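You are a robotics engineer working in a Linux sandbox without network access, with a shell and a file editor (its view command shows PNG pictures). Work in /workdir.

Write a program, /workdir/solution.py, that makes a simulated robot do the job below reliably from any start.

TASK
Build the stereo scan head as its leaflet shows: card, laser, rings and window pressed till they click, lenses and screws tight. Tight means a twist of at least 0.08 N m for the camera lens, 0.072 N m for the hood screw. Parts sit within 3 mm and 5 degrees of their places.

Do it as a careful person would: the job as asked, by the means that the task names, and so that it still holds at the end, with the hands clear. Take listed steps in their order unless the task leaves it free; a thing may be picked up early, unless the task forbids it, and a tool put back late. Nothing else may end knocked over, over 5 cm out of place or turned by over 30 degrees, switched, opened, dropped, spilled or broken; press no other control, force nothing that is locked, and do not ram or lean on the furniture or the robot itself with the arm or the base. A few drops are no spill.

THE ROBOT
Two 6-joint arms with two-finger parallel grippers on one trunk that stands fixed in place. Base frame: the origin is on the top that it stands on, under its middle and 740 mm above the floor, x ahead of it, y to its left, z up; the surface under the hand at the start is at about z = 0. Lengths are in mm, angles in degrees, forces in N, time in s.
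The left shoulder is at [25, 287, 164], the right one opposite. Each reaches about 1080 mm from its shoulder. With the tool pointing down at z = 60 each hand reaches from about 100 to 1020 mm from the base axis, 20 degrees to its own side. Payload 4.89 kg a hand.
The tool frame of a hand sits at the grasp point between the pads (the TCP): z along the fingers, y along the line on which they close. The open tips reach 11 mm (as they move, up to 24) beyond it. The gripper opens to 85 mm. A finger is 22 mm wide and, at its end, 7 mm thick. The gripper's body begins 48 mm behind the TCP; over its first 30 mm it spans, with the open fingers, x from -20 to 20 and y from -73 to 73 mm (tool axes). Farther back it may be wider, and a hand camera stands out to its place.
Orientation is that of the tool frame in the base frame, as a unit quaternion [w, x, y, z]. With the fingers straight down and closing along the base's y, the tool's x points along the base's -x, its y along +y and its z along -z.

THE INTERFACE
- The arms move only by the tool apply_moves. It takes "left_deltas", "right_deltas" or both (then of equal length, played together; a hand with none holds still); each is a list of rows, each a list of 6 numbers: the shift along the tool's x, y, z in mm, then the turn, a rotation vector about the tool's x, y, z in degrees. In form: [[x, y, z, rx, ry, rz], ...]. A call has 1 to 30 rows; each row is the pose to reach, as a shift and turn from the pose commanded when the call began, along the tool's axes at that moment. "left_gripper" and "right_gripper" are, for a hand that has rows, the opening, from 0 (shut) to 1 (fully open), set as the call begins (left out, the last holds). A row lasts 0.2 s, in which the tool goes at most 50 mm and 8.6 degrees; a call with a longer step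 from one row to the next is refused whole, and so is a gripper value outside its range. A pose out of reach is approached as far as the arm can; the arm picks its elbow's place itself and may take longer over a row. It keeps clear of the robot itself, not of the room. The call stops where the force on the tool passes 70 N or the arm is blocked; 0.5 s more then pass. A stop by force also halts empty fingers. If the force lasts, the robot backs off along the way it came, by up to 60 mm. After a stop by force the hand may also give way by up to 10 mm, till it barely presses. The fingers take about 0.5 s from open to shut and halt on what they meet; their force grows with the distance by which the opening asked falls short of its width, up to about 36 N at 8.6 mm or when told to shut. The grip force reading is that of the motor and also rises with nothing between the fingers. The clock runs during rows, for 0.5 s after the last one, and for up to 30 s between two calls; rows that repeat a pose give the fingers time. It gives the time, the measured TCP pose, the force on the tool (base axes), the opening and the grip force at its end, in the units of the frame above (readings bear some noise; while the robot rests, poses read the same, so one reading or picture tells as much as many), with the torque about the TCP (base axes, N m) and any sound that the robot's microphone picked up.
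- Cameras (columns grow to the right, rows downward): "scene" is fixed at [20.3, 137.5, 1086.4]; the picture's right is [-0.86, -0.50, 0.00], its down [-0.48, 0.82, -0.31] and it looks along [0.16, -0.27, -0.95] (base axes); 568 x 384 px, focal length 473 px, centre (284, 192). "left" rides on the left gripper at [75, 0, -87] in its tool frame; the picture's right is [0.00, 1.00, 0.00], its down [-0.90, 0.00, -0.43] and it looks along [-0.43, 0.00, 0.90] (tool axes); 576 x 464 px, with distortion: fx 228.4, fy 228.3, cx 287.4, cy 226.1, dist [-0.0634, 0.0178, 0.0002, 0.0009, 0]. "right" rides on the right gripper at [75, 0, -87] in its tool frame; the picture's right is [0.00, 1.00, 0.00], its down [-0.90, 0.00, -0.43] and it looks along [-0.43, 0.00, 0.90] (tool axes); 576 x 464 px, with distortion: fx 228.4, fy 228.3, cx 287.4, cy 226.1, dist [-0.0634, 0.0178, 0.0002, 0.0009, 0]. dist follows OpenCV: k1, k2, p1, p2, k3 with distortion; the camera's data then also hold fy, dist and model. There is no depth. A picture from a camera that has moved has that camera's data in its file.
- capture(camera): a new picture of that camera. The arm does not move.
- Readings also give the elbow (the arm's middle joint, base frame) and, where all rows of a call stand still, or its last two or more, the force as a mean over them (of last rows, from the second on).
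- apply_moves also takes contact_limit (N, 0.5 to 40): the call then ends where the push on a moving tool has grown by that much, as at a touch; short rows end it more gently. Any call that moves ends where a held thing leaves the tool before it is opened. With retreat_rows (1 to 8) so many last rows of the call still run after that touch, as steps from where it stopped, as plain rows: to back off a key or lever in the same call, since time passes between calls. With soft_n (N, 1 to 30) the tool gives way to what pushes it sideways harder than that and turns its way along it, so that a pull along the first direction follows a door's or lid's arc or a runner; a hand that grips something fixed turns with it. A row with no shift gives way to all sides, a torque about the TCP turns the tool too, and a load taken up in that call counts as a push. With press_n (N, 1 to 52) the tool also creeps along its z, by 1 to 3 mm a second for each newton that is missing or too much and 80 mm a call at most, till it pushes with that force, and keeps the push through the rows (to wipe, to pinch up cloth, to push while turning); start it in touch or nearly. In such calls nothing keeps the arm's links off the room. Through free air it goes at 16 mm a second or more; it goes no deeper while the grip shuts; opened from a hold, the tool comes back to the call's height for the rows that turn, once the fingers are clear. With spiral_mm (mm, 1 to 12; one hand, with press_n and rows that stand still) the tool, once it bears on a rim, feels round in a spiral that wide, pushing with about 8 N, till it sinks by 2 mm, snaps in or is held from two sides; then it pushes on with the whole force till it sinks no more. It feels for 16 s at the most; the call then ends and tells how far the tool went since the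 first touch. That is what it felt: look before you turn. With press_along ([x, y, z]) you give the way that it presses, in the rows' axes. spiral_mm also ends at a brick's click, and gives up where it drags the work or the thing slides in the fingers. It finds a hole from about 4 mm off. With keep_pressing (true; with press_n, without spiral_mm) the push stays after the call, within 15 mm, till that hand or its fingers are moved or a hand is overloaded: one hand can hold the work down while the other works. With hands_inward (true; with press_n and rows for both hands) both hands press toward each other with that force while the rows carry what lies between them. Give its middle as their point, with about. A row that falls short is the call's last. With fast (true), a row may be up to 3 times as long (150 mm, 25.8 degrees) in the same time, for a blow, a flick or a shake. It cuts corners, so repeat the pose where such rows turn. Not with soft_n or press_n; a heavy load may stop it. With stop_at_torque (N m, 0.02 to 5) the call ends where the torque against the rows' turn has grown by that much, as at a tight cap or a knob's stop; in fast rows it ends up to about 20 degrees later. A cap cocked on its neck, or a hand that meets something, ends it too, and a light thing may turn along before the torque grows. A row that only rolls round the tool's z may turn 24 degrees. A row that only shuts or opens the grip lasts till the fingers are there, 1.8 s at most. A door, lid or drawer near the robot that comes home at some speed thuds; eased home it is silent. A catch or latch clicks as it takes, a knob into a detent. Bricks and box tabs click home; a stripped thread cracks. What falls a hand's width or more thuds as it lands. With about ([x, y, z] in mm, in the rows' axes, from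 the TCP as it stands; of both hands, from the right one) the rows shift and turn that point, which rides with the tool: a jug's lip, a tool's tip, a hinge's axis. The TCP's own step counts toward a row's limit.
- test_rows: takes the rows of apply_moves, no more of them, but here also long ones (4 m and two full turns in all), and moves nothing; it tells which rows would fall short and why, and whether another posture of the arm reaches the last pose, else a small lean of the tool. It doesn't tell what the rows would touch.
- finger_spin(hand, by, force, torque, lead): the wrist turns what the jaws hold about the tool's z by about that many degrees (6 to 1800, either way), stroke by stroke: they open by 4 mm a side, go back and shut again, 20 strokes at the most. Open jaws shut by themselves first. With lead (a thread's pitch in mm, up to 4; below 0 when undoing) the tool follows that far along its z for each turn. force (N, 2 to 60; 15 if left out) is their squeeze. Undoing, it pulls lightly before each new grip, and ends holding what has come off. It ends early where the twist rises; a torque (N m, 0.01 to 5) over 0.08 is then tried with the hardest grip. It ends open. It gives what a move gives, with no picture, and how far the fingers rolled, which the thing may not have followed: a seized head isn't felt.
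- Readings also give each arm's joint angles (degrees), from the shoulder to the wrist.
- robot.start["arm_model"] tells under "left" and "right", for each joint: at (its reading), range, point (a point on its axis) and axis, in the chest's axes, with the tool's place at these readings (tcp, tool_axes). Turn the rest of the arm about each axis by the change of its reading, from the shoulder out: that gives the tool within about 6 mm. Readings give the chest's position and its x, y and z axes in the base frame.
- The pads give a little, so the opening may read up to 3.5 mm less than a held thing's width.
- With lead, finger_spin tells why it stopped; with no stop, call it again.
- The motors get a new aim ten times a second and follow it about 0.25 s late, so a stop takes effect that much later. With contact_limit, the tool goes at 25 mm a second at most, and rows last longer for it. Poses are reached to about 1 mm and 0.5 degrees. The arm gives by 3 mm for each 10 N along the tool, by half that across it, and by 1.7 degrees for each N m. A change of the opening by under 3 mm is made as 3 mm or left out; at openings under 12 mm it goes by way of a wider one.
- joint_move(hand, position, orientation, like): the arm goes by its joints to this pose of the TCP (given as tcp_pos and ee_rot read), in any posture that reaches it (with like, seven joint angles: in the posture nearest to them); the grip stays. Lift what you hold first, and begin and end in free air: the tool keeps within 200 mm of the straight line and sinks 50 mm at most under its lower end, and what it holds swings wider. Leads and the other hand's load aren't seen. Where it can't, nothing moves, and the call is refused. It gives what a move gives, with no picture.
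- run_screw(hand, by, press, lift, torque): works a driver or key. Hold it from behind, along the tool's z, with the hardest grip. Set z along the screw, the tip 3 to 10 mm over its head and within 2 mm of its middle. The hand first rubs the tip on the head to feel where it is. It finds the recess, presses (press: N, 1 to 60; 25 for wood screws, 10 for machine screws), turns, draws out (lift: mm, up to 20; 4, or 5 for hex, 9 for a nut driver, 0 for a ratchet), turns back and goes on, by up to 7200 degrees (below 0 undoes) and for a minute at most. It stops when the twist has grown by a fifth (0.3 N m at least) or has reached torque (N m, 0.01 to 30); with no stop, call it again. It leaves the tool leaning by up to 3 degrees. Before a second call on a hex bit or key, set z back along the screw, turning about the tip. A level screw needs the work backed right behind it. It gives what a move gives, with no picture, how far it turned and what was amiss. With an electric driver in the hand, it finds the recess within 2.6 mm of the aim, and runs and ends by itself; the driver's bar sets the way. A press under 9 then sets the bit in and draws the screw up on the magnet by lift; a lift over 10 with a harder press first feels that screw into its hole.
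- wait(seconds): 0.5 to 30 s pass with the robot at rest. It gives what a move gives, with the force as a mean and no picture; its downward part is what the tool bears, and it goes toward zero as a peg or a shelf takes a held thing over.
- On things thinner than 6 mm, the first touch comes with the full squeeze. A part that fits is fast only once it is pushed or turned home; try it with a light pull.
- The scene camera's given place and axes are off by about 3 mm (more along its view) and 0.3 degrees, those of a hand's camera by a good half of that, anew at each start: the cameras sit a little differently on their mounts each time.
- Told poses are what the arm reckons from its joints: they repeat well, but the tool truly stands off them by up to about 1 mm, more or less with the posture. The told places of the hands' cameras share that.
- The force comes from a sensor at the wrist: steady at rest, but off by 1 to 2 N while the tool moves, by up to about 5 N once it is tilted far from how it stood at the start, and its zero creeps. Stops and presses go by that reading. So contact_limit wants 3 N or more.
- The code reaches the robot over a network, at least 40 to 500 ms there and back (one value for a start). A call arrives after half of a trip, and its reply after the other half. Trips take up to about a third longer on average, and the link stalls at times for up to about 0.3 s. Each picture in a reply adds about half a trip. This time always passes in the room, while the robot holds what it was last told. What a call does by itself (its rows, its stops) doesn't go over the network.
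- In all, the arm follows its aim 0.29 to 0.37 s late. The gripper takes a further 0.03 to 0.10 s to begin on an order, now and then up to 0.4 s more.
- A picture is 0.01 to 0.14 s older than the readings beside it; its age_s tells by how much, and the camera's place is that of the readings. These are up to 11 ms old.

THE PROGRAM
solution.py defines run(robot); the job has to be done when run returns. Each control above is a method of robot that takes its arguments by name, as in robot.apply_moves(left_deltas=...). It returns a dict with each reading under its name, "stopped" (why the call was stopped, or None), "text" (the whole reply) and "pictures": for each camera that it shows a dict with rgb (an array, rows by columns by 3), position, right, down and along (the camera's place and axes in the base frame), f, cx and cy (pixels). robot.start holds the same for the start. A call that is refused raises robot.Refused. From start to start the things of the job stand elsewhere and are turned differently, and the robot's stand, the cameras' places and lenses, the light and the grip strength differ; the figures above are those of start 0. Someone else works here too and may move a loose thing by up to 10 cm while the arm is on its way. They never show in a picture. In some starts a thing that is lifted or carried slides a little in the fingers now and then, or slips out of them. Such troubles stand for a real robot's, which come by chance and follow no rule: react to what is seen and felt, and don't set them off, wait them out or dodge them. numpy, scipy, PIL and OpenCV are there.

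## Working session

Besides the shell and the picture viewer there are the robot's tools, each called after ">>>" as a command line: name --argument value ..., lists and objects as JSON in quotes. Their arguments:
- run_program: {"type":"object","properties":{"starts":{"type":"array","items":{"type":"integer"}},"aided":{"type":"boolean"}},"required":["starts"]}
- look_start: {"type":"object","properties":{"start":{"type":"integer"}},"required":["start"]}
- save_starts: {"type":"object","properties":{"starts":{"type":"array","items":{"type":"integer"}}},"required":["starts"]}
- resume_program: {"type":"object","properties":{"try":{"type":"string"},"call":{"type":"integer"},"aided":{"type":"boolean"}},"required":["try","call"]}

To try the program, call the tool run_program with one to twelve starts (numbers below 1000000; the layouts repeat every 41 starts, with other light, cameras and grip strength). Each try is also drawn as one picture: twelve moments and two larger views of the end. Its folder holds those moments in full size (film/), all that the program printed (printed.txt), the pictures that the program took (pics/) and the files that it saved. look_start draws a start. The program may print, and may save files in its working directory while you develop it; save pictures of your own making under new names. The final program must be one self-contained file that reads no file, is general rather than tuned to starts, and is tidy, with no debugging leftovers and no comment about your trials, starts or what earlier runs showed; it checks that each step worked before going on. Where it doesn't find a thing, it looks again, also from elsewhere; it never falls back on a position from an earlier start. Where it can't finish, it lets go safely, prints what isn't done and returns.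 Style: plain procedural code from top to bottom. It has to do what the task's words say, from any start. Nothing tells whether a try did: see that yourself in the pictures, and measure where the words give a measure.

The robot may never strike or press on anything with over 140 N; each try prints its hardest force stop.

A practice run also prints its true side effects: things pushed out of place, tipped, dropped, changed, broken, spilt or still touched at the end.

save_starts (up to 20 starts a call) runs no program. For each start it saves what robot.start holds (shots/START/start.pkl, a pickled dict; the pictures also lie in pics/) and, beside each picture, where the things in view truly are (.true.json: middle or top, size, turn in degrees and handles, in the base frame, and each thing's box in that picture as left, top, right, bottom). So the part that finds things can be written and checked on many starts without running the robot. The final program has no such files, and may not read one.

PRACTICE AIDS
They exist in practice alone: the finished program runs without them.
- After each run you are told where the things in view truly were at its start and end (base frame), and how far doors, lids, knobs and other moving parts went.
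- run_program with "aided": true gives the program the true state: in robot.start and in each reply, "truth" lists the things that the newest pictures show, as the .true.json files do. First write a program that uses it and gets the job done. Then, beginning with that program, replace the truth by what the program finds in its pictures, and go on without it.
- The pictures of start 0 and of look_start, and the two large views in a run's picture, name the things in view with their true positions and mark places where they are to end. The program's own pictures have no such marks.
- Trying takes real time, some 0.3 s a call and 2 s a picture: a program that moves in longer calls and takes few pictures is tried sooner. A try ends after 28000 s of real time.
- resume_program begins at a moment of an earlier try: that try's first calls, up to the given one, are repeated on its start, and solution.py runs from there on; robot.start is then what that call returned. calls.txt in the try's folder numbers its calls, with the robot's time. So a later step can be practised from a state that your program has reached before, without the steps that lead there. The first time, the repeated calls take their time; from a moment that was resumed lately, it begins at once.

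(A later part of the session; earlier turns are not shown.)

>>> run_program --starts '[0,2,4,6,10,1,5,7,9,13]' --aided true

```text
start 0: the program ran to its end; ended at 1194 s after 559 calls; force stops 0; side effects: none; picture: runs/038_start0/film.png
truly, at the start (base frame, mm): scan head chassis middle [253.0, -59.0, 23.0], turned -92.0 degrees; copper heat sink middle [153.0, -127.0, 17.0], turned 129.0 degrees; camera module middle [16.0, 81.0, 18.0], turned 173.0 degrees; camera module middle [361.0, 216.0, 18.0], turned 138.0 degrees; scan head hood middle [353.0, -50.0, 25.0], turned -90.0 degrees; circuit card middle [379.0, -276.0, 22.0], turned -68.0 degrees; laser module middle [428.0, -174.0, 10.0], turned 91.0 degrees; camera lens middle [139.0, 86.0, 13.0], turned 40.0 degrees; camera lens middle [103.0, -49.0, 13.0], turned -162.0 degrees; lamp ring middle [302.0, 146.0, 6.0], turned -112.0 degrees; lamp ring middle [544.0, 219.0, 6.0], turned -63.0 degrees; laser window middle [156.0, -209.0, 8.0], turned -72.0 degrees; scan head leaflet middle [589.0, -84.0, 133.0], turned -94.0 degrees; target tower middle [335.0, 272.0, 52.0], turned -90.0 degrees; cross screwdriver middle [429.0, -19.0, 15.0], turned -96.0 degrees; target tower middle [335.0, 328.0, 52.0], turned -90.0 degrees
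truly, at the end (base frame, mm): scan head chassis middle [252.0, -60.0, 23.0], turned -93.0 degrees; copper heat sink middle [245.0, -38.0, 23.0], turned 88.0 degrees; camera module middle [249.0, -128.0, 24.0], turned -3.0 degrees; camera module middle [255.0, 8.0, 24.0], turned -93.0 degrees; scan head hood middle [352.0, -51.0, 25.0], turned -89.0 degrees; circuit card middle [270.0, -61.0, 25.0], turned -93.0 degrees; laser module middle [247.0, -80.0, 27.0], turned 77.0 degrees; camera lens middle [139.0, 86.0, 13.0], turned 40.0 degrees; camera lens middle [103.0, -49.0, 13.0], turned -162.0 degrees; lamp ring middle [302.0, 146.0, 6.0], turned -112.0 degrees; lamp ring middle [544.0, 219.0, 6.0], turned -63.0 degrees; laser window middle [156.0, -209.0, 8.0], turned -72.0 degrees; set-up leaflet middle [592.0, 520.0, 133.0], turned -90.0 degrees; target tower middle [335.0, 328.0, 52.0], turned -90.0 degrees
the card slipped out of the left hand; trying again
the sink slipped out of the left hand; trying again
the laser slipped out of the right hand; trying again
the module slipped out of the left hand; trying again
the right hand missed the module; trying again
the left hand missed the module; trying again
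the module slipped out of the right hand; trying again

start 2: the program ran to its end; ended at 1149 s after 530 calls; force stops 0; side effects: none; picture: runs/038_start2/film.png
truly, at the start (base frame, mm): scan head chassis middle [274.0, -80.0, 23.0], turned -86.0 degrees; copper heat sink middle [189.0, -51.0, 17.0], turned 49.0 degrees; camera module middle [259.0, 144.0, 18.0], turned -13.0 degrees; camera module middle [204.0, 95.0, 18.0], turned -24.0 degrees; scan head hood middle [354.0, -79.0, 25.0], turned -90.0 degrees; circuit card middle [370.0, -302.0, 22.0], turned -61.0 degrees; laser module middle [222.0, -471.0, 10.0], turned -45.0 degrees; camera lens middle [459.0, 220.0, 13.0], turned 56.0 degrees; camera lens middle [166.0, -136.0, 13.0], turned -151.0 degrees; lamp ring middle [102.0, 196.0, 6.0], turned 74.0 degrees; lamp ring middle [355.0, 100.0, 6.0], turned -58.0 degrees; laser window middle [221.0, -252.0, 8.0], turned -77.0 degrees; scan head leaflet middle [596.0, -133.0, 133.0], turned -89.0 degrees; cross screwdriver middle [454.0, -78.0, 15.0], turned -88.0 degrees; turntable leaflet middle [517.0, -815.0, 133.0], turned -90.0 degrees; target tower middle [335.0, 222.0, 52.0], turned -90.0 degrees
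truly, at the end (base frame, mm): scan head chassis middle [274.0, -79.0, 23.0], turned -86.0 degrees; copper heat sink middle [265.0, -58.0, 23.0], turned 94.0 degrees; camera module middle [279.0, -147.0, 24.0], turned 4.0 degrees; camera module middle [269.0, -11.0, 24.0], turned -86.0 degrees; scan head hood middle [355.0, -77.0, 25.0], turned -90.0 degrees; circuit card middle [291.0, -78.0, 24.0], turned -86.0 degrees; laser module middle [271.0, -99.0, 27.0], turned 161.0 degrees; camera lens middle [459.0, 220.0, 13.0], turned 56.0 degrees; camera lens middle [170.0, -143.0, 13.0], turned -65.0 degrees; hood screw middle [116.0, -136.0, 3.0], turned 136.0 degrees; lamp ring middle [102.0, 196.0, 6.0], turned 74.0 degrees; hood screw middle [273.0, -353.0, 3.0], turned -149.0 degrees; lamp ring middle [355.0, 100.0, 6.0], turned -58.0 degrees; laser window middle [221.0, -252.0, 8.0], turned -77.0 degrees; set-up leaflet middle [592.0, 470.0, 133.0], turned -90.0 degrees
the card slipped out of the left hand; trying again
the left hand missed the card; trying again
the card slipped out of the right hand; trying again
the sink slipped out of the right hand; trying again
the laser slipped out of the right hand; trying again
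the module slipped out of the right hand; trying again
the module slipped out of the left hand; trying again

start 4: the program ran to its end; ended at 1079 s after 506 calls; force stops 0; side effects: none; picture: runs/038_start4/film.png
truly, at the start (base frame, mm): scan head chassis middle [264.0, -53.0, 23.0], turned -90.0 degrees; copper heat sink middle [287.0, -419.0, 17.0], turned -25.0 degrees; camera module middle [167.0, 218.0, 18.0], turned 79.0 degrees; camera module middle [124.0, 126.0, 18.0], turned -16.0 degrees; scan head hood middle [347.0, -53.0, 25.0], turned -95.0 degrees; circuit card middle [380.0, -310.0, 22.0], turned -99.0 degrees; laser module middle [217.0, -251.0, 10.0], turned -117.0 degrees; camera lens middle [435.0, 132.0, 13.0], turned -32.0 degrees; camera lens middle [186.0, 18.0, 13.0], turned -100.0 degrees; lamp ring middle [289.0, 137.0, 6.0], turned -122.0 degrees; lamp ring middle [430.0, 272.0, 6.0], turned -165.0 degrees; laser window middle [112.0, -18.0, 8.0], turned 125.0 degrees; scan head leaflet middle [574.0, -53.0, 133.0], turned -91.0 degrees; card and screw holder middle [358.0, -307.0, 8.0], turned -99.0 degrees; cross screwdriver middle [427.0, -93.0, 15.0], turned -88.0 degrees; set-up leaflet middle [592.0, 520.0, 133.0], turned -90.0 degrees
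truly, at the end (base frame, mm): scan head chassis middle [266.0, -54.0, 23.0], turned -90.0 degrees; copper heat sink middle [500.0, -400.0, 17.0], turned 14.0 degrees; camera module middle [-67.0, 287.0, 15.0], turned 18.0 degrees; camera module middle [266.0, -122.0, 24.0], turned -90.0 degrees; scan head hood middle [348.0, -53.0, 25.0], turned -94.0 degrees; circuit card middle [283.0, -54.0, 25.0], turned -90.0 degrees; laser module middle [262.0, -74.0, 27.0], turned 11.0 degrees; camera lens middle [435.0, 132.0, 13.0], turned -32.0 degrees; camera lens middle [186.0, 18.0, 13.0], turned -100.0 degrees; hood screw middle [161.0, -72.0, 3.0], turned -133.0 degrees; lamp ring middle [289.0, 138.0, 6.0], turned -122.0 degrees; hood screw middle [87.0, -187.0, 3.0], turned -22.0 degrees; lamp ring middle [430.0, 272.0, 6.0], turned -165.0 degrees; laser window middle [112.0, -18.0, 8.0], turned 125.0 degrees; set-up leaflet middle [592.0, 520.0, 133.0], turned -90.0 degrees; target tower middle [335.0, 328.0, 52.0], turned -90.0 degrees
the card slipped out of the left hand; trying again
the sink slipped out of the right hand; trying again
the laser slipped out of the right hand; trying again
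the left hand missed the laser; trying again
the module slipped out of the right hand; trying again

start 6: the program ran to its end; ended at 1197 s after 597 calls; force stops 0; side effects: none; picture: runs/038_start6/film.png
truly, at the start (base frame, mm): scan head chassis middle [267.0, -60.0, 23.0], turned -95.0 degrees; camera module middle [141.0, -73.0, 18.0], turned -102.0 degrees; camera module middle [342.0, 186.0, 18.0], turned -68.0 degrees; scan head hood middle [364.0, -32.0, 25.0], turned -90.0 degrees; circuit card middle [398.0, -302.0, 22.0], turned -105.0 degrees; laser module middle [214.0, -307.0, 10.0], turned -175.0 degrees; camera lens middle [516.0, 207.0, 13.0], turned 32.0 degrees; camera lens middle [281.0, 175.0, 13.0], turned -71.0 degrees; lamp ring middle [120.0, 92.0, 6.0], turned 75.0 degrees; lamp ring middle [427.0, 128.0, 6.0], turned 85.0 degrees; laser window middle [128.0, -167.0, 8.0], turned 42.0 degrees; scan head leaflet middle [581.0, -93.0, 133.0], turned -94.0 degrees; cross screwdriver middle [431.0, -39.0, 15.0], turned -91.0 degrees; target tower middle [335.0, 272.0, 52.0], turned -90.0 degrees; card and screw holder middle [377.0, -296.0, 8.0], turned -105.0 degrees; turntable leaflet middle [517.0, -765.0, 133.0], turned -90.0 degrees
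truly, at the end (base frame, mm): scan head chassis middle [268.0, -59.0, 23.0], turned -95.0 degrees; copper heat sink middle [263.0, -36.0, 23.0], turned 84.0 degrees; camera module middle [275.0, 9.0, 24.0], turned 84.0 degrees; camera module middle [262.0, -126.0, 24.0], turned -6.0 degrees; scan head hood middle [364.0, -32.0, 25.0], turned -90.0 degrees; circuit card middle [286.0, -61.0, 24.0], turned -95.0 degrees; laser module middle [263.0, -78.0, 27.0], turned 78.0 degrees; camera lens middle [516.0, 207.0, 13.0], turned 32.0 degrees; camera lens middle [281.0, 175.0, 13.0], turned -71.0 degrees; lamp ring middle [120.0, 92.0, 6.0], turned 75.0 degrees; hood screw middle [194.0, -140.0, 3.0], turned 22.0 degrees; lamp ring middle [427.0, 128.0, 6.0], turned 85.0 degrees; laser window middle [128.0, -167.0, 8.0], turned 42.0 degrees; set-up leaflet middle [591.0, 520.0, 133.0], turned -90.0 degrees; target tower middle [335.0, 328.0, 52.0], turned -90.0 degrees
the card slipped out of the left hand; trying again
the card slipped out of the left hand; trying again
the card does not go in; trying again
the sink slipped out of the left hand; trying again
the laser slipped out of the left hand; trying again
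the module slipped out of the left hand; trying again
the module slipped out of the left hand; trying again

start 10: the program ran to its end; ended at 1191 s after 557 calls; force stops 0; side effects: none; picture: runs/038_start10/film.png
truly, at the start (base frame, mm): scan head chassis middle [308.0, -124.0, 23.0], turned -85.0 degrees; copper heat sink middle [239.0, -242.0, 17.0], turned -82.0 degrees; camera module middle [171.0, 5.0, 18.0], turned -126.0 degrees; camera module middle [326.0, 147.0, 18.0], turned 134.0 degrees; scan head hood middle [404.0, -123.0, 25.0], turned -88.0 degrees; circuit card middle [420.0, -337.0, 22.0], turned -80.0 degrees; laser module middle [302.0, -302.0, 10.0], turned 72.0 degrees; camera lens middle [187.0, -118.0, 13.0], turned 19.0 degrees; camera lens middle [484.0, 89.0, 13.0], turned -163.0 degrees; hood screw middle [218.0, -422.0, 3.0], turned 47.0 degrees; lamp ring middle [225.0, 90.0, 6.0], turned -23.0 degrees; hood screw middle [242.0, -203.0, 3.0], turned -69.0 degrees; lamp ring middle [363.0, 55.0, 6.0], turned 31.0 degrees; laser window middle [536.0, -341.0, 8.0], turned 14.0 degrees; scan head leaflet middle [638.0, -42.0, 133.0], turned -90.0 degrees; card and screw holder middle [398.0, -341.0, 8.0], turned -80.0 degrees
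truly, at the end (base frame, mm): scan head chassis middle [307.0, -123.0, 23.0], turned -85.0 degrees; copper heat sink middle [279.0, 40.0, 17.0], turned 0.0 degrees; camera module middle [302.0, -56.0, 24.0], turned 94.0 degrees; camera module middle [313.0, -191.0, 24.0], turned -175.0 degrees; scan head hood middle [404.0, -123.0, 25.0], turned -88.0 degrees; circuit card middle [325.0, -122.0, 24.0], turned -85.0 degrees; laser module middle [305.0, -144.0, 27.0], turned -139.0 degrees; camera lens middle [187.0, -118.0, 13.0], turned 19.0 degrees; camera lens middle [484.0, 89.0, 13.0], turned -163.0 degrees; hood screw middle [218.0, -422.0, 3.0], turned 47.0 degrees; lamp ring middle [225.0, 90.0, 6.0], turned -23.0 degrees; hood screw middle [242.0, -203.0, 3.0], turned -69.0 degrees; lamp ring middle [363.0, 55.0, 6.0], turned 31.0 degrees; laser window middle [536.0, -341.0, 8.0], turned 14.0 degrees; set-up leaflet middle [642.0, 470.0, 133.0], turned -90.0 degrees
the card slipped out of the left hand; trying again
the sink slipped out of the left hand; trying again
the laser slipped out of the left hand; trying again
the module slipped out of the left hand; trying again
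the module slipped out of the left hand; trying again

start 1: the program ran to its end; ended at 1095 s after 423 calls; force stops 1, the hardest at 70 N; side effects: none; picture: runs/038_start1/film.png
truly, at the start (base frame, mm): scan head chassis middle [188.0, -75.0, 23.0], turned 174.0 degrees; copper heat sink middle [241.0, 10.0, 17.0], turned -95.0 degrees; camera module middle [105.0, 110.0, 18.0], turned 29.0 degrees; camera module middle [87.0, 192.0, 18.0], turned 111.0 degrees; scan head hood middle [360.0, -63.0, 25.0], turned -92.0 degrees; circuit card middle [362.0, -271.0, 22.0], turned -59.0 degrees; laser module middle [509.0, -312.0, 10.0], turned 177.0 degrees; camera lens middle [237.0, 102.0, 13.0], turned 133.0 degrees; camera lens middle [149.0, 38.0, 13.0], turned 108.0 degrees; hood screw middle [425.0, -171.0, 3.0], turned -144.0 degrees; lamp ring middle [417.0, 130.0, 6.0], turned 180.0 degrees; lamp ring middle [339.0, 198.0, 6.0], turned 19.0 degrees; laser window middle [188.0, -210.0, 8.0], turned -94.0 degrees; scan head leaflet middle [592.0, -56.0, 133.0], turned -91.0 degrees; cross screwdriver middle [448.0, -26.0, 15.0], turned -86.0 degrees; target tower middle [335.0, 272.0, 52.0], turned -90.0 degrees
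truly, at the end (base frame, mm): scan head chassis middle [181.0, -80.0, 23.0], turned -156.0 degrees; copper heat sink middle [241.0, 10.0, 17.0], turned -95.0 degrees; camera module middle [105.0, 110.0, 18.0], turned 29.0 degrees; camera module middle [154.0, 143.0, 15.0], turned -114.0 degrees; scan head hood middle [181.0, -80.0, 31.0], turned -156.0 degrees; circuit card middle [188.0, -96.0, 24.0], turned -156.0 degrees; laser module middle [509.0, -312.0, 10.0], turned 177.0 degrees; camera lens middle [237.0, 102.0, 13.0], turned 133.0 degrees; camera lens middle [149.0, 38.0, 13.0], turned 108.0 degrees; hood screw middle [425.0, -172.0, 3.0], turned -80.0 degrees; lamp ring middle [382.0, 84.0, 6.0], turned 168.0 degrees; lamp ring middle [339.0, 198.0, 6.0], turned 19.0 degrees; laser window middle [188.0, -210.0, 8.0], turned -94.0 degrees; set-up leaflet middle [591.0, 520.0, 133.0], turned -90.0 degrees; target tower middle [335.0, 328.0, 52.0], turned -90.0 degrees
the card slipped out of the left hand; trying again
the module slipped out of the right hand; trying again
the right hand missed the module; trying again
the right hand missed the module; trying again
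the left hand finds no free way; trying again
the left hand finds no free way; trying again
the left hand finds no free way; trying again
the left hand finds no free way; trying again
the left hand finds no free way; trying again
the left hand finds no free way; trying again
the left hand finds no free way; trying again
the hood slipped out of the right hand; trying again
the left hand finds no free way; trying again
the left hand finds no free way; trying again
the left hand finds no free way; trying again
the left hand finds no free way; trying again
the left hand finds no free way; trying again
the left hand finds no free way; trying again
the left hand finds no free way; trying again
the left hand finds no free way; trying again
the left hand finds no free way; trying again
the ring slipped out of the right hand; trying again
the left hand finds no free way; trying again
the left hand finds no free way; trying again
the left hand finds no free way; trying again
the left hand finds no free way; trying again
the left hand finds no free way; trying again
the left hand finds no free way; trying again
the left hand finds no free way; trying again
the left hand finds no free way; trying again

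start 5: the program ran to its end; ended at 1099 s after 464 calls; force stops 0; side effects: none; picture: runs/038_start5/film.png
truly, at the start (base frame, mm): scan head chassis middle [258.0, -50.0, 23.0], turned -90.0 degrees; camera module middle [183.0, -63.0, 18.0], turned -57.0 degrees; camera module middle [407.0, 70.0, 18.0], turned -104.0 degrees; circuit card middle [385.0, -276.0, 22.0], turned -94.0 degrees; laser module middle [216.0, -296.0, 10.0], turned 163.0 degrees; camera lens middle [222.0, 204.0, 13.0], turned 155.0 degrees; hood screw middle [452.0, -195.0, 3.0], turned 145.0 degrees; lamp ring middle [316.0, 138.0, 6.0], turned -110.0 degrees; hood screw middle [361.0, 20.0, 3.0], turned 12.0 degrees; lamp ring middle [341.0, -78.0, 6.0], turned 87.0 degrees; laser window middle [313.0, -403.0, 8.0], turned -64.0 degrees; scan head leaflet middle [580.0, 43.0, 133.0], turned -89.0 degrees; cross screwdriver middle [423.0, -68.0, 15.0], turned -91.0 degrees; card and screw holder middle [362.0, -274.0, 8.0], turned -94.0 degrees; target tower middle [335.0, 272.0, 52.0], turned -90.0 degrees; roller middle [333.0, -565.0, 27.0], turned 0.0 degrees
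truly, at the end (base frame, mm): scan head chassis middle [257.0, -51.0, 23.0], turned -90.0 degrees; copper heat sink middle [125.0, -83.0, 17.0], turned -64.0 degrees; camera module middle [180.0, -41.0, 18.0], turned -57.0 degrees; camera module middle [256.0, -119.0, 24.0], turned 180.0 degrees; scan head hood middle [35.0, -198.0, 25.0], turned 76.0 degrees; circuit card middle [337.0, -194.0, 9.0], turned -111.0 degrees; laser module middle [216.0, -296.0, 10.0], turned 163.0 degrees; camera lens middle [133.0, 42.0, 13.0], turned 68.0 degrees; camera lens middle [222.0, 204.0, 13.0], turned 155.0 degrees; hood screw middle [452.0, -195.0, 3.0], turned 145.0 degrees; lamp ring middle [316.0, 138.0, 6.0], turned -110.0 degrees; hood screw middle [361.0, 20.0, 3.0], turned 12.0 degrees; lamp ring middle [341.0, -78.0, 6.0], turned 87.0 degrees; laser window middle [313.0, -403.0, 8.0], turned -64.0 degrees; set-up leaflet middle [592.0, 520.0, 133.0], turned -90.0 degrees; target tower middle [335.0, 328.0, 52.0], turned -90.0 degrees
the card slipped out of the left hand; trying again
the left hand missed the card; trying again
the right hand missed the card; trying again
the module slipped out of the right hand; trying again
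the module does not sit as it should; trying again
the module does not sit as it should; trying again

start 7: the program ran to its end; ended at 1062 s after 473 calls; force stops 0; side effects: none; picture: runs/038_start7/film.png
truly, at the start (base frame, mm): scan head chassis middle [176.0, -68.0, 23.0], turned 1.0 degrees; copper heat sink middle [127.0, -211.0, 17.0], turned -84.0 degrees; camera module middle [109.0, 127.0, 18.0], turned -126.0 degrees; camera module middle [269.0, 187.0, 18.0], turned 11.0 degrees; scan head hood middle [344.0, -51.0, 25.0], turned -87.0 degrees; circuit card middle [367.0, -314.0, 22.0], turned -77.0 degrees; laser module middle [172.0, 11.0, 10.0], turned 104.0 degrees; camera lens middle [247.0, 61.0, 13.0], turned -19.0 degrees; camera lens middle [174.0, 110.0, 13.0], turned -43.0 degrees; hood screw middle [450.0, -316.0, 3.0], turned 23.0 degrees; lamp ring middle [430.0, 69.0, 6.0], turned 1.0 degrees; lamp ring middle [440.0, 262.0, 6.0], turned 128.0 degrees; laser window middle [242.0, -219.0, 8.0], turned 174.0 degrees; scan head leaflet middle [596.0, -77.0, 133.0], turned -89.0 degrees; target tower middle [335.0, 272.0, 52.0], turned -90.0 degrees; target tower middle [335.0, 328.0, 52.0], turned -90.0 degrees
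truly, at the end (base frame, mm): scan head chassis middle [200.0, -79.0, 23.0], turned 61.0 degrees; copper heat sink middle [127.0, -211.0, 17.0], turned -84.0 degrees; camera module middle [232.0, -20.0, 24.0], turned 151.0 degrees; camera module middle [456.0, 180.0, 15.0], turned 115.0 degrees; scan head hood middle [199.0, -78.0, 31.0], turned 61.0 degrees; circuit card middle [184.0, -71.0, 24.0], turned 61.0 degrees; laser module middle [172.0, 11.0, 10.0], turned 104.0 degrees; camera lens middle [247.0, 61.0, 13.0], turned -19.0 degrees; camera lens middle [174.0, 110.0, 13.0], turned -43.0 degrees; hood screw middle [450.0, -316.0, 3.0], turned 23.0 degrees; lamp ring middle [232.0, -19.0, 55.0], turned 149.0 degrees; hood screw middle [56.0, -124.0, 3.0], turned -126.0 degrees; lamp ring middle [440.0, 262.0, 6.0], turned 128.0 degrees; laser window middle [213.0, -63.0, 57.0], turned 151.0 degrees; set-up leaflet middle [592.0, 520.0, 133.0], turned -90.0 degrees; target tower middle [335.0, 328.0, 52.0], turned -90.0 degrees
the card slipped out of the left hand; trying again
the module slipped out of the right hand; trying again
the hood slipped out of the left hand; trying again
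the window slipped out of the left hand; trying again
the right hand missed the window; trying again
the ring slipped out of the right hand; trying again

start 9: the program ran to its end; ended at 1144 s after 569 calls; force stops 0; side effects: none; picture: runs/038_start9/film.png
truly, at the start (base frame, mm): scan head chassis middle [252.0, -26.0, 23.0], turned -92.0 degrees; copper heat sink middle [405.0, -156.0, 17.0], turned -132.0 degrees; camera module middle [105.0, 132.0, 18.0], turned 15.0 degrees; camera module middle [485.0, 276.0, 18.0], turned 65.0 degrees; scan head hood middle [127.0, -50.0, 25.0], turned -80.0 degrees; circuit card middle [361.0, -308.0, 22.0], turned -96.0 degrees; laser module middle [203.0, -207.0, 10.0], turned -88.0 degrees; camera lens middle [344.0, 24.0, 13.0], turned -143.0 degrees; camera lens middle [237.0, 163.0, 13.0], turned -170.0 degrees; lamp ring middle [132.0, 272.0, 6.0], turned 10.0 degrees; lamp ring middle [396.0, 149.0, 6.0], turned 150.0 degrees; scan head leaflet middle [591.0, -33.0, 133.0], turned -89.0 degrees; card and screw holder middle [338.0, -306.0, 8.0], turned -96.0 degrees; target tower middle [335.0, 272.0, 52.0], turned -90.0 degrees; cross screwdriver middle [419.0, -12.0, 15.0], turned -84.0 degrees; target tower middle [335.0, 328.0, 52.0], turned -90.0 degrees
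truly, at the end (base frame, mm): scan head chassis middle [254.0, -24.0, 23.0], turned -91.0 degrees; copper heat sink middle [405.0, -156.0, 17.0], turned -132.0 degrees; camera module middle [253.0, -92.0, 24.0], turned -91.0 degrees; camera module middle [486.0, 194.0, 15.0], turned 23.0 degrees; scan head hood middle [255.0, -24.0, 31.0], turned -91.0 degrees; laser module middle [203.0, -207.0, 10.0], turned -88.0 degrees; camera lens middle [344.0, 24.0, 13.0], turned -143.0 degrees; camera lens middle [237.0, 163.0, 13.0], turned -170.0 degrees; hood screw middle [198.0, -288.0, 3.0], turned -9.0 degrees; lamp ring middle [132.0, 272.0, 6.0], turned 10.0 degrees; lamp ring middle [396.0, 149.0, 6.0], turned 150.0 degrees; laser window middle [441.0, -400.0, 8.0], turned 32.0 degrees; set-up leaflet middle [592.0, 520.0, 133.0], turned -90.0 degrees; target tower middle [335.0, 328.0, 52.0], turned -90.0 degrees
the card slipped out of the left hand; trying again
the module slipped out of the left hand; trying again
the hood slipped out of the left hand; trying again
the window slipped out of the left hand; trying again
the window does not go in; trying again
the window does not go in; trying again

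start 13: the program ran to its end; ended at 1343 s after 572 calls; force stops 0; side effects: none; picture: runs/038_start13/film.png
truly, at the start (base frame, mm): scan head chassis middle [218.0, -374.0, 23.0], turned 92.0 degrees; copper heat sink middle [195.0, -94.0, 17.0], turned 47.0 degrees; camera module middle [215.0, 139.0, 18.0], turned 0.0 degrees; camera module middle [130.0, -106.0, 18.0], turned 30.0 degrees; scan head hood middle [355.0, -71.0, 25.0], turned -75.0 degrees; circuit card middle [385.0, -301.0, 22.0], turned -91.0 degrees; laser module middle [453.0, -364.0, 10.0], turned 147.0 degrees; camera lens middle [92.0, 5.0, 13.0], turned 130.0 degrees; camera lens middle [270.0, 137.0, 13.0], turned 178.0 degrees; lamp ring middle [444.0, 118.0, 6.0], turned -74.0 degrees; hood screw middle [250.0, -147.0, 3.0], turned -126.0 degrees; lamp ring middle [584.0, 78.0, 6.0], turned 80.0 degrees; laser window middle [117.0, -202.0, 8.0], turned -153.0 degrees; cross screwdriver middle [477.0, -72.0, 15.0], turned -85.0 degrees; scan head leaflet middle [632.0, -223.0, 133.0], turned -92.0 degrees; roller middle [383.0, -615.0, 27.0], turned 0.0 degrees
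truly, at the end (base frame, mm): scan head chassis middle [182.0, 58.0, 23.0], turned 122.0 degrees; copper heat sink middle [195.0, -94.0, 17.0], turned 47.0 degrees; camera module middle [231.0, 131.0, 15.0], turned -83.0 degrees; camera module middle [146.0, 116.0, 24.0], turned -58.0 degrees; scan head hood middle [182.0, 58.0, 31.0], turned 122.0 degrees; laser module middle [453.0, -364.0, 10.0], turned 147.0 degrees; camera lens middle [92.0, 5.0, 13.0], turned 130.0 degrees; camera lens middle [270.0, 139.0, 13.0], turned 104.0 degrees; lamp ring middle [147.0, 116.0, 55.0], turned -60.0 degrees; lamp ring middle [500.0, 100.0, 6.0], turned 75.0 degrees; laser window middle [175.0, 77.0, 57.0], turned 137.0 degrees; set-up leaflet middle [642.0, 470.0, 133.0], turned -90.0 degrees
the card slipped out of the right hand; trying again
the module slipped out of the right hand; trying again
the hood slipped out of the right hand; trying again
the window slipped out of the left hand; trying again
the right hand missed the ring; trying again
the ring slipped out of the left hand; trying again
the ring does not go in; trying again
```

```bash
cd /workdir; ls; wc -l src/*.py; cat dev/rep; cat dev/sm; cat dev/x6.py; cat dev/drive.py; cat dev/dbg.py
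```

```text
dev
final.py
pics
runs
shots
solution.py
src
start0
v
     1 src/a0_note.py
   164 src/a_geometry.py
   169 src/b_parts.py
   177 src/c_vision.py
   343 src/d_motion.py
   295 src/e_finding.py
    58 src/f_clutter.py
   244 src/g_survey.py
   228 src/h_grips.py
   193 src/i_handling.py
   218 src/j_fitting.py
   123 src/k_job.py
  2213 total
#!/bin/bash
# one line per step for each start of a run
for d in $(ls -d /workdir/runs/$1* | sort -V); do python3 - $d <<'PY'
import sys,re
L=open(sys.argv[1]+'/log.txt').read().split('\n'); out=[]; cur=None; t=0
for l in L:
    m=re.match(r'#\d+ ([\d.]+) ',l)
    if m: t=float(m[1])
    if l.startswith('====='): cur=dict(k=l.split()[2][:3],t=t,p=0,x=''); out.append(cur)
    if cur is None: continue
    cur['e']=t
    if '> probe' in l: cur['p']+=1
    if '> TROUBLE' in l: cur['x']+='!'
    if '> SLID' in l: cur['x']+='s'
    if 'passed its limit' in l or 'blocked' in l: cur['x']+='F'
    if 'out of reach' in l: cur['x']+='R'
    if '> stiff' in l: cur['x']+='q'
    if 'by look_round' in l and cur['k']!='cha': cur['x']+='l'
def sq(x): return ''.join(c+(str(x.count(c)) if x.count(c)>1 else '') for c in dict.fromkeys(x))
print(sys.argv[1].split('/')[-1][4:],*[f"{c['k']}{c['e']-c['t']:.0f}"+(f"p{c['p']}" if c['p']>1 else '')+sq(c['x']) for c in out],*[l.split('real')[1] for l in L if '> cpu' in l])
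PY
done
#!/bin/bash
# short summary of a run: notes only.  usage: sm RUN [exclude-regex] [width]
d=$(ls -d /workdir/runs/$1 2>/dev/null || ls -d /workdir/runs/$1* | tail -1)
grep -E "^(  >|  TRUE|=====|.*STOP:[^s])" $d/log.txt | grep -Ev "> found|finger_spin|${2:-zzzz}" | sed 's/[| ]*stops so far: [0-9]*, the hardest at [0-9]* N//; s/left_mean force[^|]*| right_mean force: \[[^]]*\]//; s/apply_moves //; s/_deltas//; s/  */ /g; s/ off in tool axes//' | cut -c1-${3:-150}
exec(open('/workdir/dev/dbg.py').read())
exec(open('/workdir/dev/drive.py').read())
ARM={'rows':None,'tilt':0,'until':1e9,'skip':0}
_play=play
def play(robot,hand,poses,**o):
    t=held[hand]
    if t is None or ARM['rows'] is None or any(k.endswith('gripper') for k in o) or 'press_n' in o: return _play(robot,hand,poses,**o)
    if ARM['skip'] and t['grasp'][2,2]>-0.9: return _play(robot,hand,poses,**o)
    if ARM['rows']>=len(poses) and 'contact_limit' not in o: ARM['rows']-=len(poses); return _play(robot,hand,poses,**o)
    k=0 if 'contact_limit' in o else ARM['rows']; ARM['rows']=None
    if k: _play(robot,hand,poses[:k])
    rest=poses[k:k+3] if 'contact_limit' not in o else [aim[hand]]
    for _ in range(30 if ARM['tilt'] else 0):
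        a=RNG.uniform(0,6.28); G=frame(aim[hand][:3,3]+(0,0,15),(turn(ARM['tilt']*np.cos(a),ARM['tilt']*np.sin(a),0)@aim[hand])[:3,:3])
        if room(hand,straight(aim[hand],G,100),opening(hand)+16,t)>12 and np.abs(solve_arm(hand,G)-joints(hand)).max()<75:
            _play(robot,hand,straight(aim[hand],G,100)); rest=[G]; break
    w=opening(hand); held[hand]=None
    _play(robot,hand,rest+[rest[-1]]*2,**{hand+'_gripper':min((w+16)/85,1)}); _play(robot,hand,[rest[-1]]*4,**{hand+'_gripper':0.0})
    held[hand]=t; note('INJECT',t['kind'],aim[hand][:3,3],ARM['tilt']); check_load(robot,hand,'left the tool')
    raise Trouble('still held')
_rec=recognise
def recognise(kind,shots,zone,doubt=0.0,near=False):
    n=len(things); _rec(kind,shots,zone,doubt,near)
    if kind in bench['upset']:
        c=np.array([(zone[0]+zone[1])/2,(zone[2]+zone[3])/2])
        for u in truth_list():
            if NAMES.get(u['name'])==kind and np.linalg.norm(u['centre'][:2]-c)<(zone[1]-zone[0])*0.75:
                log('  TRUE',kind,u['centre'],'t',u['tilt'],*[f"e{np.round(carry(t['pose'],(0,-2*(kind=='card'),height_of(kind)/2))-u['centre']).astype(int)} t{angle_between(t['pose'][:3,2],UP):.0f}" for t in things[n:]])
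class Late(Exception): pass
def advance(robot,kind,seat):
    if now['clock']>ARM['until'] and not any(held.values()) or now['clock']>ARM['until']+120: raise Late()
    _adv(robot,kind,seat)
def tighten(robot,thing,seat): add_to_head(thing,seat)
def take_stock(robot):
    CNT[0]+=1
    if CNT[0]>2: raise Late()
    _ts(robot)
def run(robot):
    global RNG
    robot=Spy(robot); start_up(robot); seed=int(os.getcwd().split('start')[-1]); RNG=np.random.default_rng(seed+SALT)
    do_step(robot,'chassis',shift())
    for i,drop in PLAN[seed%len(PLAN)]:
        kind,seat=STEPS[i]
        if now['clock']>END: break
        ARM.update(rows=int(RNG.integers(3,13)) if drop else None,tilt=RNG.choice([0,int(RNG.uniform(25,50))]) if drop==1 else int(RNG.uniform(50,70)),until=now['clock']+380,skip=kind in('laser','lens','screw') and RNG.random()<0.6); CNT[0]=0
        if kind in('hood','card'): ARM['tilt']=0
        try: ok=do_step(robot,kind,seat)
        except Late: ok=False
        note('RESULT',kind,ok)
        if not ok:
            ARM['rows']=None; clear_hands(robot)
            for t in loose(kind)[:1]: forget(t)
    clear_hands(robot)
SALT=0; END=1050
PLAN=[[(0,1),(1,1),(2,1),(3,1),(4,2),(5,1)],[(0,1),(3,2),(5,1),(12,2),(10,2),(6,1),(8,1)]]
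_ts=take_stock; CNT=[0]
def take_stock(robot):
    CNT[0]+=1
    if CNT[0]>4 or now['clock']>LIMIT[0]: raise SystemExit('too many surveys')
    _ts(robot)
_ds=do_step
def do_step(robot,kind,seat):
    i=len(fitted()); log('=====',i,kind,robot.n); ok=_ds(robot,kind,seat); save_state(robot,f'{i}'); return ok
_run=run
def run(robot):
    t=time.time(); _run(Spy(robot)); note('cpu',time.process_time(),'real',time.time()-t)
def resume(robot,path,last=99):
    robot=Spy(robot); take_in(robot.start); load_state(robot,path)
    steps=[("chassis", shift()), *STEPS][len(fitted()):last+1]
    while steps and do_step(robot,*steps[0]): steps.pop(0)
    clear_hands(robot); print('left',[k for k,_ in steps])
_adv=advance; LIMIT=[2700]
def advance(robot,kind,seat):
    if now['clock']>LIMIT[0]: raise SystemExit('clock limit')
    _adv(robot,kind,seat)
"""development wrapper: logging robot, truth helpers"""
exec(open('/workdir/dev/lib.py').read())
NAMES={'scan head chassis':'chassis','copper heat sink':'sink','camera module':'module','scan head hood':'hood','circuit card':'card','laser module':'laser','camera lens':'lens','lamp ring':'ring','laser window':'window','cross screwdriver':'driver','hood screw':'screw','card and screw holder':'holder'}
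STD=('clock','left_tcp','right_tcp','left_ee','right_ee','left_ft','right_ft','left_wrist','right_wrist','left_width','right_width','left_finger','right_finger','left_joint','right_joint','left_elbow','right_elbow','chest','left joints allow','right joints allow')
LOG=open('log.txt','a',buffering=1)
def log(*a): print(*a,file=LOG)
SHOTS=[]; TRUTH={}
class Spy:
    def __init__(s,r): s.r=r; s.start=r.start; s.Refused=r.Refused; s.n=0
    def __getattr__(s,name):
        f=getattr(s.r,name)
        def call(**k):
            s.n+=1; r=f(**k)
            if 'truth' in r: TRUTH['last']=r['truth']
            if name in('capture','test_rows'): return r
            hs=[h for h in HANDS if h+'_deltas' in k or k.get('hand')==h] or HANDS
            extra=' | '.join(l for l in r['text'].split('\n') if not l.startswith(STD) and not l.startswith('truth'))
            opts={a:(len(b) if a.endswith('deltas') else b) for a,b in k.items()}
            log(f"#{s.n} {r['clock']} {name} {opts}",*[f"{h[0]}:{r[h+'_tcp_pos']} F{r[h+'_ft_force']} w{r[h+'_width']}" for h in hs],extra,'STOP:'+str(r['stopped']) if r['stopped'] else '')
            return r
        return call
_snap=snap
def snap(robot,hand):
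    s=_snap(robot,hand); s['n']=robot.n; s['tools']={h:tool(h) for h in HANDS}; s['openings']={h:opening(h) for h in HANDS}
    s['by']=sys._getframe(1).f_code.co_name; s['truth']=TRUTH.get('last'); s['mount']={h:mount[h].copy() for h in HANDS}
    os.makedirs('sh',exist_ok=True); pickle.dump(s,open(f"sh/{robot.n:04d}.pkl",'wb'))
    log(f"#{robot.n} snap {hand} by {s['by']}")
    return s
def fmt(T): return f"{T[:3,3]} z{T[:3,2].round(3).tolist()} yaw {heading(T[:3,0]):.1f}"
def truth_of(start):
    seen={}
    for c in ['scene','left','right']:
        for t in json.load(open(f'/workdir/shots/{start}/pics/000_{c}.true.json'))['things']: seen[(t['name'],tuple(t['centre']))]=t
    return list(seen.values())
def wedge(x,y,yaw):
    T=shift(x,y,0)@turn(z=yaw+90)
    return (T@shift(-96.5,0,0)@turn(y=27),[block(20,420,0,297,x=10)])
def save_state(robot,tag):
    pickle.dump(dict(n=robot.n,things=things,held={h:next((i for i,t in enumerate(things) if t is held[h]),None) for h in HANDS},mount=mount,aim=aim,bench=bench),open(f'state_{tag}.pkl','wb')); log('STATE',tag,'call',robot.n)
def load_state(robot,path):
    d=pickle.load(open(path,'rb')); things[:]=d['things']; mount.update(d['mount']); aim.update(d['aim']); bench.update(d['bench']); robot.n=d['n']
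    for h in HANDS: held[h]=None if d['held'][h] is None else things[d['held'][h]]
    if fitted(): add_to_head(fitted()[-1],fitted()[-1]['seat'])
def note(*a): log('  >',*[np.round(x,2) if isinstance(x,(float,np.floating,np.ndarray)) else x for x in a])
def truth_list():
    t=TRUTH.get('last') or []
    return t['things'] if isinstance(t,dict) else t
def audit():
    """compare beliefs with the newest truth"""
    out=[]
    for t in things:
        c=carry(pose_of(t),(0,0,max(s['middle'][2]+s['half'][2] for s in MODELS[t['kind']]['solids'])/2))
        m=[u for u in truth_list() if NAMES.get(u['name'])==t['kind']]
        if m:
            u=min(m,key=lambda u:np.linalg.norm(c-u['centre'])); d=np.array(u['centre'])-c
            if t['state']=='held': log('  TRUE held',t['kind'],'off in tool axes',np.round(tool(next(h for h in HANDS if held[h] is t))[:3,:3].T@d,1),'tilt',u['tilt'],'believed',round(angle_between(pose_of(t)[:3,2],UP),1))
_snap2=snap
def snap(robot,hand):
    s=_snap(robot,hand); s['n']=robot.n; s['tools']={h:tool(h) for h in HANDS}; s['openings']={h:opening(h) for h in HANDS}
    s['by']=sys._getframe(1).f_code.co_name; s['truth']=TRUTH.get('last'); s['mount']={h:mount[h].copy() for h in HANDS}
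    s['things']=[dict(t,pose=pose_of(t)) for t in things]
    os.makedirs('sh',exist_ok=True); pickle.dump(s,open(f"sh/{robot.n:04d}.pkl",'wb'))
    log(f"#{robot.n} snap {hand} by {s['by']}")
    if held[hand] and 'last' in TRUTH: audit()
    return s
```

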